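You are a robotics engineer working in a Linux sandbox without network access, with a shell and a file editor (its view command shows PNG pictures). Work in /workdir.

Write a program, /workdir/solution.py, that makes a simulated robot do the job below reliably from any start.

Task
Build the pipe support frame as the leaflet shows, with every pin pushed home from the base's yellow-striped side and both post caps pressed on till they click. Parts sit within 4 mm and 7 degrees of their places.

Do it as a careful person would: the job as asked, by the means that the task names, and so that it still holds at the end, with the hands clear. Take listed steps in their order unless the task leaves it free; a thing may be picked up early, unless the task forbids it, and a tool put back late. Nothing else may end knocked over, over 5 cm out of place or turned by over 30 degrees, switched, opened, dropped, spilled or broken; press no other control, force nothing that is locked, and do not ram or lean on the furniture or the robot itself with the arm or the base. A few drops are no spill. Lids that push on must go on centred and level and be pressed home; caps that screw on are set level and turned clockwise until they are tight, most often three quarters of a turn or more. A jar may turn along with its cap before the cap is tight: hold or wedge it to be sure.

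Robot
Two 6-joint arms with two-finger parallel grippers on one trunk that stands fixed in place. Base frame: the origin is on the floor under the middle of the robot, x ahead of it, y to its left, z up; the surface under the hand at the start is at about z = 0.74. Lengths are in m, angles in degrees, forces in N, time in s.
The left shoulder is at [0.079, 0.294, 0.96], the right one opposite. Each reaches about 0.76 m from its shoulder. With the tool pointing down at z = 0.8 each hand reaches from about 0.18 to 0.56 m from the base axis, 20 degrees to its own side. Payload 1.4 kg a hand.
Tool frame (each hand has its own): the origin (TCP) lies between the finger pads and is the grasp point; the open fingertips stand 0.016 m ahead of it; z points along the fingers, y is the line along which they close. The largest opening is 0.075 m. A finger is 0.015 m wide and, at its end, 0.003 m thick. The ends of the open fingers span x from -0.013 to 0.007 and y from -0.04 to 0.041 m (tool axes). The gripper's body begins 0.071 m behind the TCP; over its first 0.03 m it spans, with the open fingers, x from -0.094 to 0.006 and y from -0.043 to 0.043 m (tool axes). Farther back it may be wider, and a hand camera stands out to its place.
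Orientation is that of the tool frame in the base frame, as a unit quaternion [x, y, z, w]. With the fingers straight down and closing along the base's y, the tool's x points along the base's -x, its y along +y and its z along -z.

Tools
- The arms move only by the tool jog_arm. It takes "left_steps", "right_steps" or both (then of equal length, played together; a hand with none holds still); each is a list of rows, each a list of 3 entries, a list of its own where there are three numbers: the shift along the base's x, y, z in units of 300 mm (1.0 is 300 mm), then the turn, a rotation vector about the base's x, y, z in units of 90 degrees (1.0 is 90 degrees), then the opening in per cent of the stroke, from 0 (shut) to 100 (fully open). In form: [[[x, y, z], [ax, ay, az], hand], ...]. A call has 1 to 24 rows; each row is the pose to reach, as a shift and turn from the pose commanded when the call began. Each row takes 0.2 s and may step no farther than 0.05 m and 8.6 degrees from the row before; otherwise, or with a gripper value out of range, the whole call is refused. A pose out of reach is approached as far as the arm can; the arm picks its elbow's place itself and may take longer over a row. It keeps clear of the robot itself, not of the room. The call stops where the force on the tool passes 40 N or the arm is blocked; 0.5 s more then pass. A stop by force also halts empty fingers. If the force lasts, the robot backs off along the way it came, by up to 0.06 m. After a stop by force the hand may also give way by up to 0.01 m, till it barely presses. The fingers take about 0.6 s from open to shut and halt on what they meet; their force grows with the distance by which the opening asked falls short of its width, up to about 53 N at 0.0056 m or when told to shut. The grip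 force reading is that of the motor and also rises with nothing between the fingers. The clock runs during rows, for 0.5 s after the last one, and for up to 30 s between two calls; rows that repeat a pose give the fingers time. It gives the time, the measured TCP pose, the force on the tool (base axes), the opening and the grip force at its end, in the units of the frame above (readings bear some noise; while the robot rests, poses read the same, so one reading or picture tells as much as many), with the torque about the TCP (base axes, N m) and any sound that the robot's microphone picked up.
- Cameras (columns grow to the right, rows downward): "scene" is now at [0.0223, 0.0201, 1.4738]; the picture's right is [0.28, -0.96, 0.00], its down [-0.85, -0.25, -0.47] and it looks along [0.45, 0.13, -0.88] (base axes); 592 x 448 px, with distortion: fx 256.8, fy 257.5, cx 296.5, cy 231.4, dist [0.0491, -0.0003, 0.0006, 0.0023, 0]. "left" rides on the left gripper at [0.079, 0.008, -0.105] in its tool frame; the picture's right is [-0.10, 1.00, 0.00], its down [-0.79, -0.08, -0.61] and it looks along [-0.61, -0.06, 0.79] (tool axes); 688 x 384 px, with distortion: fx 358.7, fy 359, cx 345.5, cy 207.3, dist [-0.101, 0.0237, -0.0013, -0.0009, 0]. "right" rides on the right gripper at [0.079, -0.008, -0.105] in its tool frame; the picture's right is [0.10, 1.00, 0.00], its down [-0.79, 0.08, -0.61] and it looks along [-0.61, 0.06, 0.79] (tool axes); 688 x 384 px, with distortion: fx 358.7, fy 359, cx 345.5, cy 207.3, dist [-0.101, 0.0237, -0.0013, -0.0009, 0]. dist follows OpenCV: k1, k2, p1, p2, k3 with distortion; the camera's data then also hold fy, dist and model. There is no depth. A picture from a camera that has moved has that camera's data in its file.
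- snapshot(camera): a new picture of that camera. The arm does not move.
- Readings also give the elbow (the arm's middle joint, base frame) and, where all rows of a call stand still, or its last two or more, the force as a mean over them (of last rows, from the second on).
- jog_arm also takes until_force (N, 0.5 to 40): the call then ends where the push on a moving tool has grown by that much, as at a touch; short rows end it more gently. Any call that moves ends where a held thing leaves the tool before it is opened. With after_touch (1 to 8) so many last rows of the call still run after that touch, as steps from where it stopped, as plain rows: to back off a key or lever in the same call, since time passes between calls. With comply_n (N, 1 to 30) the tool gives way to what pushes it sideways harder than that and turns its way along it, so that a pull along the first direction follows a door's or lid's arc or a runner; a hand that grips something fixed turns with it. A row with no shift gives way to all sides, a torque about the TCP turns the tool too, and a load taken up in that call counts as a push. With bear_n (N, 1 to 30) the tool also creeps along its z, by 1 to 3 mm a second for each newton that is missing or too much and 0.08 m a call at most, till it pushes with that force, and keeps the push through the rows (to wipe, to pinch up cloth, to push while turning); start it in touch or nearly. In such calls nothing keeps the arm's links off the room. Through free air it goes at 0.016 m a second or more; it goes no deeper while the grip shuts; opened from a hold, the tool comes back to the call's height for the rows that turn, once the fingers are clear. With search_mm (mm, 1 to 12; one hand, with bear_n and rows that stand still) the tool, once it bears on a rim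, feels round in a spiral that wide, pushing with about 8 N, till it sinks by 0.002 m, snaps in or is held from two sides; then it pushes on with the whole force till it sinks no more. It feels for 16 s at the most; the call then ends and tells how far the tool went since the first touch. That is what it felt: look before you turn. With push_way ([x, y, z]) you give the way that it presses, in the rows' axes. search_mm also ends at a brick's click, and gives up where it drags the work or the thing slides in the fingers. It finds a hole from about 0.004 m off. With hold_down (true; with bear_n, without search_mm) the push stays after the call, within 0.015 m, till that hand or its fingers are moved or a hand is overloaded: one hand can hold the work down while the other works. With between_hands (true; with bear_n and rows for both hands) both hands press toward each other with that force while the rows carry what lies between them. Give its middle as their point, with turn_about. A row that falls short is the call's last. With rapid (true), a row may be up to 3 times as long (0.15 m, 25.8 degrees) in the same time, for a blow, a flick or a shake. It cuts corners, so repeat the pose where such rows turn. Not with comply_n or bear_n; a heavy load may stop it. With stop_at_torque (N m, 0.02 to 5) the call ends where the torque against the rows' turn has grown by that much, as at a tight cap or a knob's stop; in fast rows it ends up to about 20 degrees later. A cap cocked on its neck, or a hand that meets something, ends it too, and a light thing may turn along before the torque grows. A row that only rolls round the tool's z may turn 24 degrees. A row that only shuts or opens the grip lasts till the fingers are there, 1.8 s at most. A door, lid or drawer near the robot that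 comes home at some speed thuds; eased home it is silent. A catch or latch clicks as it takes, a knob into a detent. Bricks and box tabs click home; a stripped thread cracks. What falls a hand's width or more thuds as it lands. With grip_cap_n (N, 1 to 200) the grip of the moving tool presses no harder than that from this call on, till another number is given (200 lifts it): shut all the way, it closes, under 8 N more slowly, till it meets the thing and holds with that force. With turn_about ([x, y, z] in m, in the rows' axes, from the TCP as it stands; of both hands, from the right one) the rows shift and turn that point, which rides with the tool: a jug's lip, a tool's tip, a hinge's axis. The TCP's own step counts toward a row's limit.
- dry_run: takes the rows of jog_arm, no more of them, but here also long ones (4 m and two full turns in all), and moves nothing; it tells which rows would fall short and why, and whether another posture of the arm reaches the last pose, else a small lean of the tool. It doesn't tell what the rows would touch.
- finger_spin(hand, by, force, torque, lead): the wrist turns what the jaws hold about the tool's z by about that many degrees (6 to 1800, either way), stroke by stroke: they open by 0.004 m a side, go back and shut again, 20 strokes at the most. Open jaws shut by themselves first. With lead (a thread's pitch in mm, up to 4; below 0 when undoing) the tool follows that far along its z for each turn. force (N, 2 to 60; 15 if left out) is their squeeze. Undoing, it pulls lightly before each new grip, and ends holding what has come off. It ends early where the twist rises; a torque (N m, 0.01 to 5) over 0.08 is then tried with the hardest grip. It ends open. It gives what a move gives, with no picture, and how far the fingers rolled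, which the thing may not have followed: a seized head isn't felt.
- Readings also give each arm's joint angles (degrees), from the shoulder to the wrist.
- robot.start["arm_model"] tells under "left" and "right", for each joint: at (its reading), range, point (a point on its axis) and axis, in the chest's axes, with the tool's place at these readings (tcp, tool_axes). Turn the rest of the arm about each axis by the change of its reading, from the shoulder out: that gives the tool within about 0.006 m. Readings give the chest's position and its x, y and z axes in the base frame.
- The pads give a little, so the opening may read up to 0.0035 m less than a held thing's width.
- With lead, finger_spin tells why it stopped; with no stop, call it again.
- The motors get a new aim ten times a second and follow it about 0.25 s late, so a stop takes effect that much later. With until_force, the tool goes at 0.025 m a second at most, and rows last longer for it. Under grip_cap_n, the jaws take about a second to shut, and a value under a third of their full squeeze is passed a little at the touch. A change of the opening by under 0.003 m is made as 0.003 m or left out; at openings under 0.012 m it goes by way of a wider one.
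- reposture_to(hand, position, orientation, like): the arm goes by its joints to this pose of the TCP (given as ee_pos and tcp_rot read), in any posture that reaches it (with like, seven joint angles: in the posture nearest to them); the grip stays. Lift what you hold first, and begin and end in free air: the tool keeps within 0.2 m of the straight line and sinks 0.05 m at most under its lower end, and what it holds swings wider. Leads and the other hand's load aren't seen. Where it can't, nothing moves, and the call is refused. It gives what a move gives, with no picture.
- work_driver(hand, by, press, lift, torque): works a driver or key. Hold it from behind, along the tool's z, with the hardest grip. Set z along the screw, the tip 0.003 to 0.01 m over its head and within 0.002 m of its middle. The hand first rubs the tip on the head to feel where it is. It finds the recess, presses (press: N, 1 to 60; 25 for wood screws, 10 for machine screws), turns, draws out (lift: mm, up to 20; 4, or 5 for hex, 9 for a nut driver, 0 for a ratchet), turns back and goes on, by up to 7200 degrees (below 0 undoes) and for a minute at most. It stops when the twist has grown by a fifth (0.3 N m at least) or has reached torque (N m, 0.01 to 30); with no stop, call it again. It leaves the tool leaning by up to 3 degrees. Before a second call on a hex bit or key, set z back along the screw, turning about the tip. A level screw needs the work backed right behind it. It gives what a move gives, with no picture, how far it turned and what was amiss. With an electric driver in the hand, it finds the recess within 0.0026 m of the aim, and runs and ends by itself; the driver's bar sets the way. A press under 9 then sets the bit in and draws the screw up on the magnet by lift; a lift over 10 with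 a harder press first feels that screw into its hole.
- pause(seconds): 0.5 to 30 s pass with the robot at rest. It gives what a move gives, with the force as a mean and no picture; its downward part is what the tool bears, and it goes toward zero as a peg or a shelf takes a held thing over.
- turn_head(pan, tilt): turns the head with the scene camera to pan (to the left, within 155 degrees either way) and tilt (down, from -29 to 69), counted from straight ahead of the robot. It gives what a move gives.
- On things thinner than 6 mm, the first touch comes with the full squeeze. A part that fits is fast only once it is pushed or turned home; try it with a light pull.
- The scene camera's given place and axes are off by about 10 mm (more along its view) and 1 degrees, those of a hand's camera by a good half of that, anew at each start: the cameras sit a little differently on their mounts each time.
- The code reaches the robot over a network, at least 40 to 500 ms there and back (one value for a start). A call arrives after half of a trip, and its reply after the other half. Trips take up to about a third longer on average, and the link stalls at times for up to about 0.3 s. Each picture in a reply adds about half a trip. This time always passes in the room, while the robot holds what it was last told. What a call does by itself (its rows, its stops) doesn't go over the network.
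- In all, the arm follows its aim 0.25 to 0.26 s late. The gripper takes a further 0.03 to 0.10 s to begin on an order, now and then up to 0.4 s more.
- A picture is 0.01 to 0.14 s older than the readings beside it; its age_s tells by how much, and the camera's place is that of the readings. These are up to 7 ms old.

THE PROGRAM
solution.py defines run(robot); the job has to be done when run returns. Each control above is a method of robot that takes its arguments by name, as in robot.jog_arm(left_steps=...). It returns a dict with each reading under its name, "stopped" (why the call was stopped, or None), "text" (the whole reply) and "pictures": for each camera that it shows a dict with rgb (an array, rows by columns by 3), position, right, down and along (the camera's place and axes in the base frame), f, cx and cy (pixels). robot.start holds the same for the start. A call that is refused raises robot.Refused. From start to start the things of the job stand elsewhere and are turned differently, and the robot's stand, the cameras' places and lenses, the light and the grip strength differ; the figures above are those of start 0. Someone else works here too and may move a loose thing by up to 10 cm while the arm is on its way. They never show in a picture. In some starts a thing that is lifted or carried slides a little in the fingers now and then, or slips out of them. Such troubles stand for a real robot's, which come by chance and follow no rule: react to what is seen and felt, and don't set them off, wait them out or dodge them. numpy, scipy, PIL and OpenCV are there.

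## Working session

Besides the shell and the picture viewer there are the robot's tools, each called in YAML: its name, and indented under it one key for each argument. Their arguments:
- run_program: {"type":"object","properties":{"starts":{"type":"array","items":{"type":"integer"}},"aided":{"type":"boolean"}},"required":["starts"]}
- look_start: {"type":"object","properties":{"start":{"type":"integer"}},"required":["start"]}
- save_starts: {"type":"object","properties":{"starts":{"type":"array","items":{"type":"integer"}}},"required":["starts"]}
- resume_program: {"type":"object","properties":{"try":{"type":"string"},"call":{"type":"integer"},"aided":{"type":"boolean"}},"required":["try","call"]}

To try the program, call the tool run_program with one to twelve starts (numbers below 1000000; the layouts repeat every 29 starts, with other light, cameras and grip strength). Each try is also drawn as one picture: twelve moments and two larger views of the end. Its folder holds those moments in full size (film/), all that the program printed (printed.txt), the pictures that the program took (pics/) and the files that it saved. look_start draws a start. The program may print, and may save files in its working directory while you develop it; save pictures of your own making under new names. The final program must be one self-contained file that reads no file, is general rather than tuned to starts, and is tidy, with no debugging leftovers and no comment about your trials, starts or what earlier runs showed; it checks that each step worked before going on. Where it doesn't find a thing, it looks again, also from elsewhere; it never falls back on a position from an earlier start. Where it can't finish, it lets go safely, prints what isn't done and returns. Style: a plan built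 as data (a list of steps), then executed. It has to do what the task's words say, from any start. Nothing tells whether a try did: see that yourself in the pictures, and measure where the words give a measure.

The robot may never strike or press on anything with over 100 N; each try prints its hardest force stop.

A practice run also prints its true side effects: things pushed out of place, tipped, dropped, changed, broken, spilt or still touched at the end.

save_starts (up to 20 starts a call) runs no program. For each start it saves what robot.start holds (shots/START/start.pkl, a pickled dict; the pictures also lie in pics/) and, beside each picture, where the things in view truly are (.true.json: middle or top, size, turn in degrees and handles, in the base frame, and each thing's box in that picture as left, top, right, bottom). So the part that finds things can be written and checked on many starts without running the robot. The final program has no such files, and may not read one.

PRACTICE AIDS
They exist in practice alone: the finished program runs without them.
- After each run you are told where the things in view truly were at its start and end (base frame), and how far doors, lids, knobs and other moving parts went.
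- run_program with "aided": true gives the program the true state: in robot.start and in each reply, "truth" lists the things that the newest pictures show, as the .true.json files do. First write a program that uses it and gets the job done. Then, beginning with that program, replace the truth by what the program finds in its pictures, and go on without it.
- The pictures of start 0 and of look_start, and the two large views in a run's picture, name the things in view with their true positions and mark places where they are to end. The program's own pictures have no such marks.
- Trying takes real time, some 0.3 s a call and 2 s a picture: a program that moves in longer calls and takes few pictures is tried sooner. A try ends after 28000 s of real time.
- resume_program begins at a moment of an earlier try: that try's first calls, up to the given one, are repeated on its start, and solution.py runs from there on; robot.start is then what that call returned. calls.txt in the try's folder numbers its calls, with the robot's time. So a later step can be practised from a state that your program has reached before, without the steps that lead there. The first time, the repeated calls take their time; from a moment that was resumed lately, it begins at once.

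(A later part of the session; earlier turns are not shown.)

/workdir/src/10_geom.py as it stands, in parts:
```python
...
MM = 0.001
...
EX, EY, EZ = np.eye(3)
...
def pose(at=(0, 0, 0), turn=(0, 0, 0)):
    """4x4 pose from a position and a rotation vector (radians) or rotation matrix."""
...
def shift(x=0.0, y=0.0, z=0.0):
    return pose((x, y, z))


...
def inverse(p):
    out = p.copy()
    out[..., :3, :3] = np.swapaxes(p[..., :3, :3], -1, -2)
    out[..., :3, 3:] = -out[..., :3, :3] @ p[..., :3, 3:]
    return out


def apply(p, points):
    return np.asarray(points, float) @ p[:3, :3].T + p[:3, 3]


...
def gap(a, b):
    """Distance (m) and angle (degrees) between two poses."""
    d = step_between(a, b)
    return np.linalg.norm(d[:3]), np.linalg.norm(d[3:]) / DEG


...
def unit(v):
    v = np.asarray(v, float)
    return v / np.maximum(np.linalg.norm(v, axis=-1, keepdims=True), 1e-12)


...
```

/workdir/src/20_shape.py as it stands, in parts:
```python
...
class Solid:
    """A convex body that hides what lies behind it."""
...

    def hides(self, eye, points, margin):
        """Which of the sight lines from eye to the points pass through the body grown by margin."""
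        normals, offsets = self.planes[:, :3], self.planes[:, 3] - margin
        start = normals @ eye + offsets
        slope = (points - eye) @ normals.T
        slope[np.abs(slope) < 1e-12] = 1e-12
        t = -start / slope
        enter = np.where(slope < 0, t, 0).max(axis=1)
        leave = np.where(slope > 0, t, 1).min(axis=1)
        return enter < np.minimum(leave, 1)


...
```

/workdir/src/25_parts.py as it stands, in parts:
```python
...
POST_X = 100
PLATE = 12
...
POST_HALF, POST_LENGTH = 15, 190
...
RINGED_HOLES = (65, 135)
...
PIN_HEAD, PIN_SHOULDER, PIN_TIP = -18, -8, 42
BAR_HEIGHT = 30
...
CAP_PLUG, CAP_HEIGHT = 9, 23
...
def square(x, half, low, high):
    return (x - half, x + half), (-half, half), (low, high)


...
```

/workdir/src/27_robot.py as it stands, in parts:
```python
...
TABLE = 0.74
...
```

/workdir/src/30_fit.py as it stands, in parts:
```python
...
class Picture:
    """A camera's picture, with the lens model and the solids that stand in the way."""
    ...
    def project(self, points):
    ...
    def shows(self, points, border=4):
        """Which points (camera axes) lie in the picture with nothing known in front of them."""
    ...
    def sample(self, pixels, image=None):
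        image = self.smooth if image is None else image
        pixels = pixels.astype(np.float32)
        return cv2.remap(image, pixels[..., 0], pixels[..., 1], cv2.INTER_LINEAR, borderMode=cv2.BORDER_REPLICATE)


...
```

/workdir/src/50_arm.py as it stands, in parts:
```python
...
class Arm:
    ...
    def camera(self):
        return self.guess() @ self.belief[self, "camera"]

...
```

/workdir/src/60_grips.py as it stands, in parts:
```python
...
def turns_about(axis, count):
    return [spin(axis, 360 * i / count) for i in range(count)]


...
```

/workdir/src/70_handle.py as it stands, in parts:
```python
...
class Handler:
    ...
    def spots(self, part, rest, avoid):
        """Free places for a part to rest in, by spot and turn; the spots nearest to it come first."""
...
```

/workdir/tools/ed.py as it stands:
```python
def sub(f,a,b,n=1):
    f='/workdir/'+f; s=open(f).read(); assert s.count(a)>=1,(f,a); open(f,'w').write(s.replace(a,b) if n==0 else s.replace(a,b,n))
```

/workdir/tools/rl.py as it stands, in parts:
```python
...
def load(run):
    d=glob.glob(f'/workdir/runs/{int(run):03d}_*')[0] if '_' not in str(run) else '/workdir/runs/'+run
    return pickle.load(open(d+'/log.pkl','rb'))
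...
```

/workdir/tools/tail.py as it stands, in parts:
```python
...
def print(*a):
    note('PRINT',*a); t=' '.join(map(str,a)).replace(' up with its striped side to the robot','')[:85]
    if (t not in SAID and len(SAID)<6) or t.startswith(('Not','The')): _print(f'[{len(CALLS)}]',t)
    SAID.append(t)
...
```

View /workdir/view/a.png

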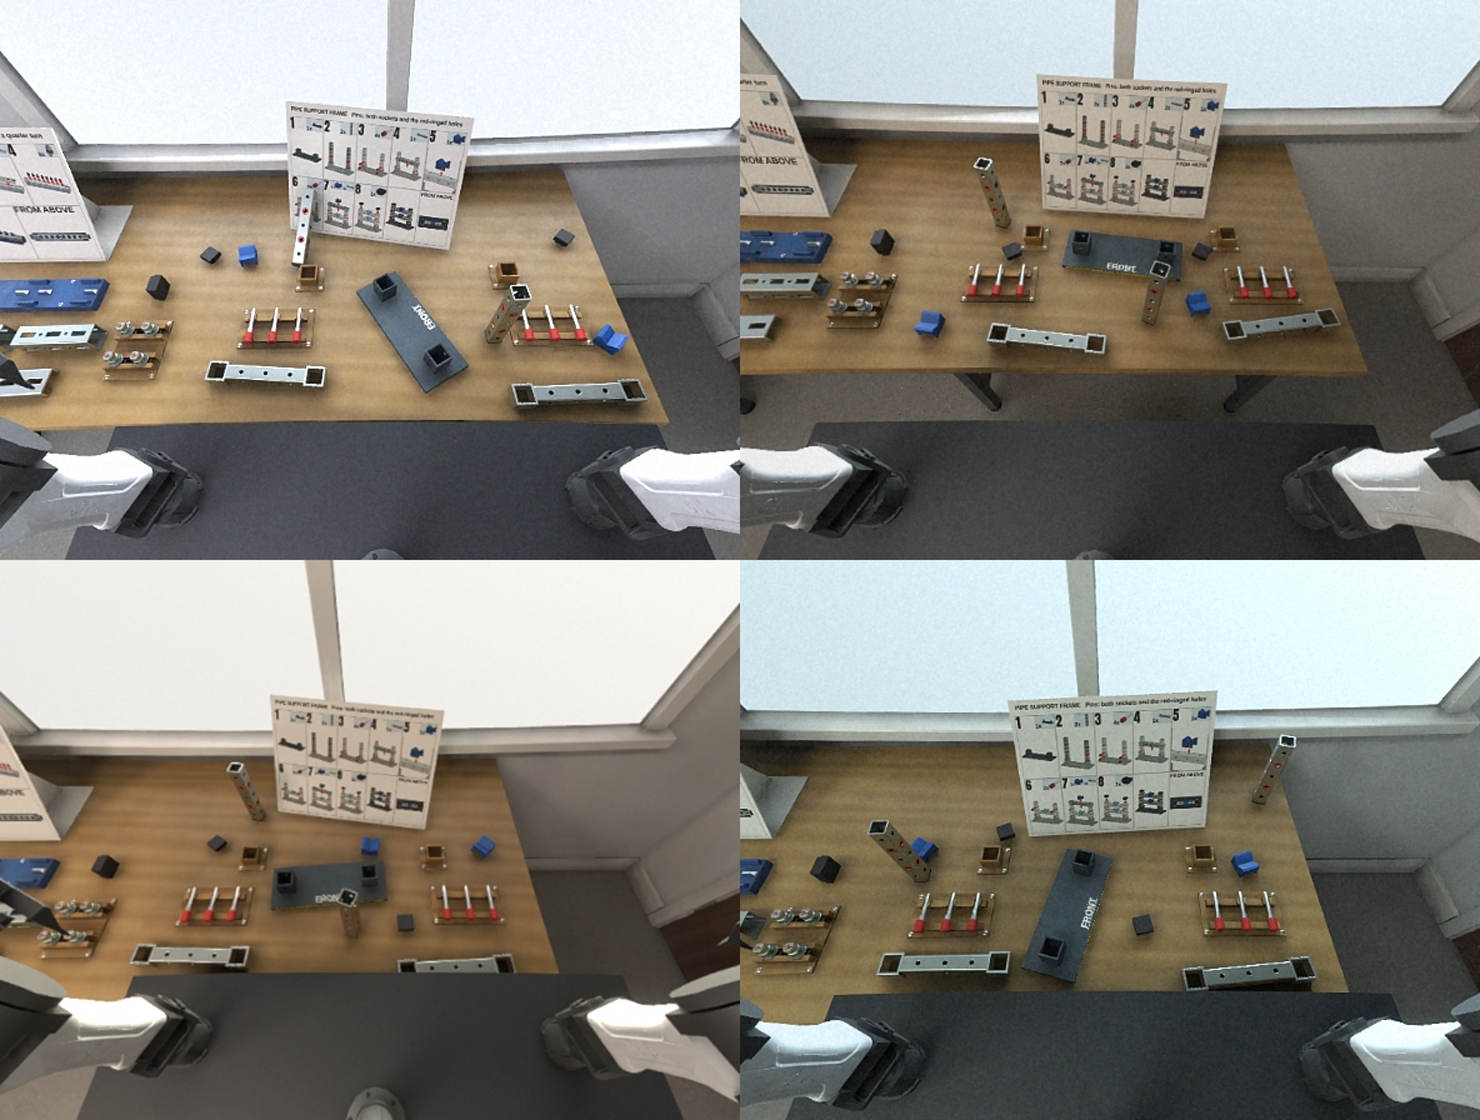

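```bash
cd /workdir; cat > /tmp/st.py <<'EOF'
from rl import *
import collections
np.set_printoptions(precision=2,suppress=True)
def tuv(p):
    r,g,b=np.moveaxis(np.log(p.smooth+8),2,0)
    tan=(r-b>.33)&(np.abs(r-g-.27)<.23)&(g>3.9)
    if tan.mean()<.1: return None
    return np.dstack([(r-b)/np.median((r-b)[tan]),r-g-np.median((r-g)[tan]),g-np.median(g[tan])])
g=lambda xs,ys,zs:np.array(list(itertools.product(xs,ys,zs)))*MM
ring=np.array([(15*np.cos(a)+6.5*s*np.sin(a),15*np.sin(a)+6.5*s*np.cos(a),z) for a in np.arange(4)*np.pi/2 for s in(-1,1) for z in(65,135)])*MM
SP={'base':{'top':g((-60,-30,0,30,60),(0,30),(12,)),'letter':g(np.arange(-30,31,4),(-44,-40,-36),(12,)),'halo':g((-155,155),(-30,0,30),(0,))},
 'bar':{'top':g((-65,-25,25,65),(-7,7),(30,)),'side':g((-65,-25,25,65),(-15,15),(15,))},
 'cap':{'top':g((-10,10),(-10,10),(23,))},'cradle':{'top':g((-8,8),(-10,10),(24,))},
 'pin':{'head':g((-34,-26),(0,),(0,)),'shaft':g((0,28),(0,),(0,))},'post':{'ring':ring,'side':g((0,),(0,),(50,83,117)),'in':g((0,),(0,),(188,))},
 'holder':{'in':g((-5,5),(-5,5),(33,)),'plate':g((-28,28),(-10,10),(5,)),'screw':g((-28,28),(-28,28),(5.5,))}}
S=collections.defaultdict(list)
for run in [r.split('/')[-1] for r in sorted(glob.glob('/workdir/runs/01[1-4]*'))]:
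    L=load(run); cache={}
    for f in L['fits']:
        if f['call']>70 or f['wide'] or f['support']<.55 or f['kind'] not in SP or f['held']: continue
        if f['call'] not in cache:
            n,k,r=L['calls'][f['call']]; p=Picture(r['pictures'][k['camera']]); cache[f['call']]=p,tuv(p)
        p,m=cache[f['call']]
        if m is None: continue
        p.blockers=[(a,[Solid(c) for c in b],c_) for a,b,c_ in f['blockers']]
        for name,pts in SP[f['kind']].items():
            q=apply(f['place'],pts); ok=p.shows(q)
            if name in('ring','side') and f['kind']!='post' or name=='ring':
                e=inverse(f['place'])[:3,3]; nrm=np.where(np.abs(pts)>.0145,np.sign(pts),0)*([1,1,0] if name=='ring' else [0,1,0]); ok&=(unit(e-pts)*nrm).sum(1)>.3
            if ok.any():
                v=p.sample(p.project(q[ok])[None],m.astype(np.float32))[0]
                S[f['kind'],name].append(v.mean(0) if name=='letter' else np.median(v,0))
for k,v in S.items():
    v=np.array(v); print(k,len(v),'t',np.percentile(v[:,0],[2,20,50,80,98]),'u',np.percentile(v[:,1],[2,20,50,80,98]),'v',np.percentile(v[:,2],[2,20,50,80,98]))
import json
for i in range(29):
    for f in glob.glob(f'/workdir/shots/{i}/pics/*scene.true.json'):
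        T=json.load(open(f)); T=T if isinstance(T,list) else T.get('things',T)
        y0=np.median([t['centre'][1] for t in T if t['name']=='frame pin' and t['centre'][1]<0] or [np.nan])+.3
        o=[(t['name'],round(t['centre'][0],2),round(t['centre'][1]-y0,2)) for t in T if t['name']=='leaflet' and t['centre'][1]>.45]
        if o: print(i,o)
EOF
tools/py /tmp/st.py
```

```text
('base', 'top') 118 t [-0.69 -0.48 -0.32 -0.19 -0.07] u [-0.33 -0.31 -0.29 -0.26 -0.23] v [-0.71 -0.34 -0.26 -0.13  0.3 ]
('base', 'letter') 114 t [-0.33 -0.19 -0.05  0.03  0.11] u [-0.24 -0.23 -0.21 -0.2  -0.18] v [-0.8   0.24  0.32  0.4   0.53]
('base', 'halo') 122 t [-0.53 -0.2   0.52  0.89  1.06] u [-0.34 -0.26 -0.09 -0.01  0.01] v [-1.42 -0.57 -0.21 -0.    0.37]
('post', 'ring') 143 t [0.55 1.22 1.91 2.4  2.85] u [0.03 0.33 0.6  0.81 0.98] v [-1.26 -0.92 -0.68 -0.53 -0.15]
('post', 'side') 138 t [-0.07  0.14  0.42  0.73  1.73] u [-0.25 -0.18 -0.13 -0.07  0.46] v [-0.79 -0.4  -0.21 -0.06  0.49]
('cradle', 'top') 91 t [-2.49 -1.89 -1.66 -1.36 -0.84] u [-0.77 -0.65 -0.58 -0.48 -0.35] v [-0.68 -0.36 -0.21 -0.06  0.24]
('bar', 'top') 125 t [-0.37 -0.12 -0.03  0.07  0.24] u [-0.27 -0.24 -0.22 -0.19 -0.16] v [-0.47 -0.2   0.27  0.57  0.83]
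('holder', 'in') 110 t [1.02 1.3  1.46 1.6  1.85] u [0.   0.07 0.1  0.12 0.16] v [-1.38 -1.09 -0.81 -0.47 -0.11]
('holder', 'plate') 120 t [0.94 1.12 1.26 1.4  1.59] u [0.01 0.04 0.06 0.08 0.12] v [-0.84 -0.46 -0.3  -0.15 -0.05]
('holder', 'screw') 130 t [-0.18  0.01  0.23  0.7   1.19] u [-0.23 -0.18 -0.13 -0.05  0.05] v [-0.61 -0.12  0.19  0.42  0.67]
('pin', 'shaft') 315 t [-0.32 -0.1  -0.    0.14  0.46] u [-0.24 -0.21 -0.19 -0.15 -0.08] v [-0.2   0.29  0.58  0.75  0.86]
('post', 'in') 43 t [-0.51 -0.16 -0.1   0.05  0.16] u [-0.32 -0.28 -0.24 -0.21 -0.18] v [-1.33 -0.9  -0.21  0.14  0.42]
('pin', 'head') 282 t [1.44 1.83 2.02 2.28 2.51] u [0.53 0.68 0.76 0.85 0.92] v [-1.18 -0.87 -0.65 -0.47 -0.25]
('bar', 'side') 51 t [0.39 0.53 0.72 1.03 1.21] u [-0.15 -0.11 -0.07 -0.03 -0.01] v [-0.7  -0.43 -0.29 -0.19 -0.04]
('cap', 'top') 115 t [-0.38 -0.18 -0.04  0.13  0.41] u [-0.26 -0.22 -0.2  -0.15 -0.12] v [-0.77 -0.6  -0.4  -0.21  0.31]
```

```bash
cd /workdir; cat > src/62_find.py <<'EOF'


# ---------------------------------------------------------------- finding things by their colours

WOOD, GREY, RED, BLUE, AMBER, DARK, LIGHT = range(7)
NOWHERE = np.zeros(3)


def ramp(values, low, high):
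    return np.clip(2 * (values - low) / (high - low) - 1, -1, 1)


def colour_maps(picture, blur):
    """How much each pixel is of each colour, from -1 to 1, going by the colour of the table top."""
    red, green, blue = np.moveaxis(np.log(picture.smooth + 8), 2, 0)
    tan = (red - blue > 0.3) & (np.abs(red - green - 0.27) < 0.23) & (green > 3.9)
    if tan.mean() < 0.03:
        return np.zeros((7, *red.shape), np.float32)
    warm = (red - blue) / np.median((red - blue)[tan])
    ruddy, bright = red - green - np.median((red - green)[tan]), green - np.median(green[tan])
    reds = ramp(ruddy, 0.05, 0.35)
    maps = (np.minimum(ramp(warm, 0.4, 0.75), -ramp(ruddy, 0.15, 0.35)),
            np.minimum(-ramp(warm, 0.35, 0.75), ramp(warm, -1.3, -0.6)),
            cv2.dilate(reds, np.ones((2 * int(blur) + 1,) * 2)),
            -ramp(warm, -1.1, -0.4),
            np.minimum(ramp(ruddy, -0.02, 0.1), -ramp(ruddy, 0.25, 0.45)),
            -ramp(bright, -0.8, 0.2),
            ramp(bright, -0.4, 0.5))
    return np.array([cv2.GaussianBlur(layer, (0, 0), blur / 2) for layer in maps])


class Marks:
    """Points of a thing (mm) at which a colour shows, or with a weight below 0, doesn't.

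    A point counts where both of its normals face the camera.
    """

    def __init__(self, colour, weight, points, first=NOWHERE, second=NOWHERE):
        self.colour, self.weight, self.points = colour, weight, np.array(points, float) * MM
        self.normals = [np.broadcast_to(normal, self.points.shape) for normal in (first, second)]


def lattice(x, y, z):
    return list(itertools.product(x, y, z))


def halo(colour, weight, limits, margin, count=2):
    """Marks just outside a box's outline, from whichever side it is seen."""
    limits, rows = np.array(limits, float), []
    for a, b in itertools.permutations(range(3), 2):
        for up_a, up_b, share in itertools.product((0, 1), (0, 1), (np.arange(count) + 0.5) / count):
            first, second = np.eye(3)[a] * (2 * up_a - 1), np.eye(3)[b] * (2 * up_b - 1)
            point = limits @ [1 - share, share]
            point[[a, b]] = limits[a, up_a], limits[b, up_b]
            rows.append((point + margin * (first + second), first, -second))
    return Marks(colour, weight, *map(np.array, zip(*rows)))


def post_rings():
    rows = [(apply(turn, (POST_HALF, dy, z + dz)), turn[:3, 0]) for turn in turns_about(EZ, 4) for z in RINGED_HOLES
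            for dy, dz in ((-6.5, 0), (6.5, 0), (0, -6.5), (0, 6.5))]
    return Marks(RED, 3, *map(np.array, zip(*rows)))


RACK_SEATS = [shift(0, y * MM, 0.023) for y in (-52, 0, 52)]
MARKS = {
    "post": [post_rings(), Marks(RED, -1, lattice([0], [0], (15, 40, 100, 160, 180))),
             Marks(GREY, 1, [(x, y, POST_LENGTH) for x in (-13.5, 0, 13.5) for y in (-13.5, 0, 13.5)]),
             Marks(DARK, 0.5, lattice((-10, 10), (-10, 10), [3])), halo(GREY, -0.5, square(0, POST_HALF, 0, POST_LENGTH), 6)],
    "leaflet": [Marks(GREY, 1, lattice([0], (-195, 0, 195), (12, 70))),
                Marks(LIGHT, 1, lattice([0], np.arange(-200, 201, 50), (8, 140, 270))),
                Marks(WOOD, 1, lattice([-12], np.arange(-200, 201, 40), [-5])),
                Marks(WOOD, 1, lattice([0], (-225, 225), (10, 35, 60)))],
    "base": [Marks(GREY, 1, lattice((-125, 0, 125), (-42, 42), [PLATE])),
             Marks(GREY, 1, lattice(np.linspace(-133, 133, 7), (-48, 0, 48), [PLATE])),
             halo(GREY, -2, ((-140, 140), (-55, 55), (0, PLATE)), 7, 4),
             Marks(DARK, 0.5, lattice((-POST_X, POST_X), (-8, 8), (30, 50))),
             Marks(LIGHT, 0.6, lattice(np.arange(-30, 31, 4), (-45, -41, -36), [PLATE])),
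             Marks(LIGHT, -0.6, lattice(np.arange(-30, 31, 12), (45, 36), [PLATE]))],
    "bar": [Marks(GREY, 1, lattice((-70, -25, 25, 70), [0], [BAR_HEIGHT])),
            Marks(GREY, 1, lattice((-65, -35, -15, 15, 35, 65), (-9, 9), [BAR_HEIGHT])),
            Marks(GREY, 1, lattice((-118, -100, -82, 82, 100, 118), (-18, 18), [BAR_HEIGHT])
                  + lattice((-118, 118), [0], [BAR_HEIGHT])),
            halo(GREY, -2, ((-120, 120), (-17, 17), (0, BAR_HEIGHT)), 7, 4),
            Marks(DARK, 0.5, lattice((-POST_X, POST_X), (-5, 5), [22]))],
    "rack": [Marks(RED, 3, lattice((-35, -25), (-52, 0, 52), [23])), Marks(RED, -1, lattice([-30], (-78, -26, 26, 78), [23])),
             Marks(GREY, 2, lattice((-10, 5, 30), (-52, 0, 52), [23])), Marks(WOOD, 1, lattice((0, 30), (-26, 26), [5]))],
    "holder": [Marks(AMBER, 2, lattice((-9, 9), (-9, 9), (15, 33))), Marks(DARK, 2, lattice((-9, 9), (-9, 9), (15, 33))),
               halo(DARK, -2, square(0, 21, 5, 36), 6), Marks(LIGHT, 1, lattice((-28, 28), (-28, 28), [5.5]))],
    "cradle": [Marks(BLUE, 2, lattice((-15, 15), (-13, 13), (14, 22))), halo(BLUE, -1, ((-22, 22), (-19.5, 19.5), (0, 30)), 4)],
    "cap": [Marks(GREY, 2, lattice((-13, 13), (-13, 13), (12, 20))), halo(GREY, -2, square(0, 18, CAP_PLUG - 3, CAP_HEIGHT), 5),
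            Marks(DARK, 1, lattice((-13, 13), (-13, 13), (10, 16)))],
    "pin": [Marks(RED, 2, lattice((-37, -23), (-3, 3), [0])), halo(RED, -1, ((-PIN_TIP, PIN_HEAD), (-8, 8), (-8, 8)), 6),
            Marks(GREY, 2, lattice(np.arange(-12, 37, 6), [0], [0])),
            Marks(LIGHT, 0.5, lattice(np.arange(-12, 37, 6), [0], [0]))],
}


class Sighting:
    """A picture as colours, with how far off the things that are known lie at each pixel."""

    def __init__(self, bench, picture):
        self.picture, self.camera = picture, bench.eye(picture).mean
        self.maps = colour_maps(picture, max(0.7, 1.5 * MM * picture.focal[0] / (self.camera[2, 3] - TABLE + 0.05)))
        width, height = picture.size
        self.rays = picture.rays(np.mgrid[:height, :width][::-1].reshape(2, -1).T).reshape(height, width, 3)
        self.depths = np.full((height, width), np.inf)

    def cover(self, screens):
        self.depths[:] = np.inf
        for place, solids, margin in screens:
            local = inverse(place) @ self.camera
            for solid in solids:
                corners = apply(inverse(local), solid.corners)
                pixels = self.picture.project(corners)
                low, high = np.maximum([pixels.min(axis=0) - 12, pixels.max(axis=0) + 12], 0).astype(int)
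                window = np.s_[low[1]:high[1], low[0]:high[0]] if corners[:, 2].min() > 0.02 else np.s_[:, :]
                rays = self.rays[window]
                if rays.size and corners[:, 2].max() > 0:
                    depths = 2 * solid.entry(local[:3, 3], apply(local, 2 * rays.reshape(-1, 3)), margin + 2 * MM)
                    self.depths[window] = np.minimum(self.depths[window], depths.reshape(rays.shape[:2]))

    def read(self, marks, turn, spots):
        """For a thing turned so and standing at each of the spots: how its marks agree, and the share that shows."""
        eye = (self.camera[:3, 3] - spots - turn[:3, 3]) @ turn[:3, :3]
        facing = np.all([unit(eye) @ normal.T >= 0.1 * normal.any(axis=1) for normal in marks.normals], axis=0)
        points = (apply(turn, marks.points) - self.camera[:3, 3]) @ self.camera[:3, :3] + (spots @ self.camera[:3, :3])[:, None]
        pixels = np.rint(self.picture.project(points)).astype(int)
        inside = np.clip(pixels, 0, self.picture.size - 1)
        column, row = inside[..., 0], inside[..., 1]
        behind = self.depths[row, column] - points[..., 2]
        shows = facing & (inside == pixels).all(axis=2) & (points[..., 2] > 0.02) & (behind > (0 if marks.weight > 0 else 9))
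        count = np.maximum(facing.sum(axis=1), 1)
        return (self.maps[marks.colour, row, column] * shows).sum(axis=1) / count * marks.weight, shows.sum(axis=1) / count

    def rate(self, kind, place):
        """How well the colours that show agree with a thing at place (-1 to 1), and the share of it that shows."""
        weights = np.abs([marks.weight for marks in MARKS[kind]])
        scores, shares = np.hstack([self.read(marks, place, np.zeros((1, 3))) for marks in MARKS[kind]])
        return scores.sum() / max(shares @ weights, 1e-6), shares[0]

    def likely_places(self, kind, turns, spots, count):
        """The best few unlike places for a thing, among some turns at some spots."""
        found, (key, *others) = [], MARKS[kind]
        for turn in turns:
            scores = self.read(key, turn, spots)[0]
            live = np.argsort(-scores)[:min(600, (scores > -0.4 * key.weight * (kind == "post")).sum())]
            scores = scores[live] + sum(self.read(marks, turn, spots[live])[0] for marks in others)
            found += [(scores[i], pose(spots[live[i]]) @ turn) for i in np.argsort(-scores)[:60]]
        places, total = [], sum(abs(marks.weight) for marks in MARKS[kind])
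        for score, place in sorted(found, key=lambda pair: -pair[0]):
            if len(places) == count or score < 0.2 * total:
                break
            if all(distance > 0.012 or angle > 20 for distance, angle in (gap(place, other) for other in places)):
                places.append(place)
        return places
EOF
cat > /tmp/e.py <<'EOF'
from ed import sub
sub('src/20_shape.py','''    def hides(self, eye, points, margin):
        """Which of the sight lines from eye to the points pass through the body grown by margin."""
''','''    def entry(self, eye, points, margin):
        """The share of their way at which sight lines from eye to the points enter the body grown by margin, or inf."""
''')
sub('src/20_shape.py','''        return enter < np.minimum(leave, 1)
''','''        return np.where(enter < np.minimum(leave, 1), enter, np.inf)

    def hides(self, eye, points, margin):
        return np.isfinite(self.entry(eye, points, margin))
''')
EOF
tools/py /tmp/e.py; cat tools/ed.py; python3 - <<'EOF'
import json,glob
f=sorted(glob.glob('/workdir/shots/15/*'))+sorted(glob.glob('/workdir/shots/15/pics/*')); print(f)
EOF
```

```text
def sub(f,a,b,n=1):
    f='/workdir/'+f; s=open(f).read(); assert s.count(a)>=1,(f,a); open(f,'w').write(s.replace(a,b) if n==0 else s.replace(a,b,n))
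['/workdir/shots/15/pics', '/workdir/shots/15/start.pkl', '/workdir/shots/15/pics/000_left.json', '/workdir/shots/15/pics/000_left.png', '/workdir/shots/15/pics/000_left.true.json', '/workdir/shots/15/pics/000_right.json', '/workdir/shots/15/pics/000_right.png', '/workdir/shots/15/pics/000_right.true.json', '/workdir/shots/15/pics/000_scene.json', '/workdir/shots/15/pics/000_scene.png', '/workdir/shots/15/pics/000_scene.true.json']
```

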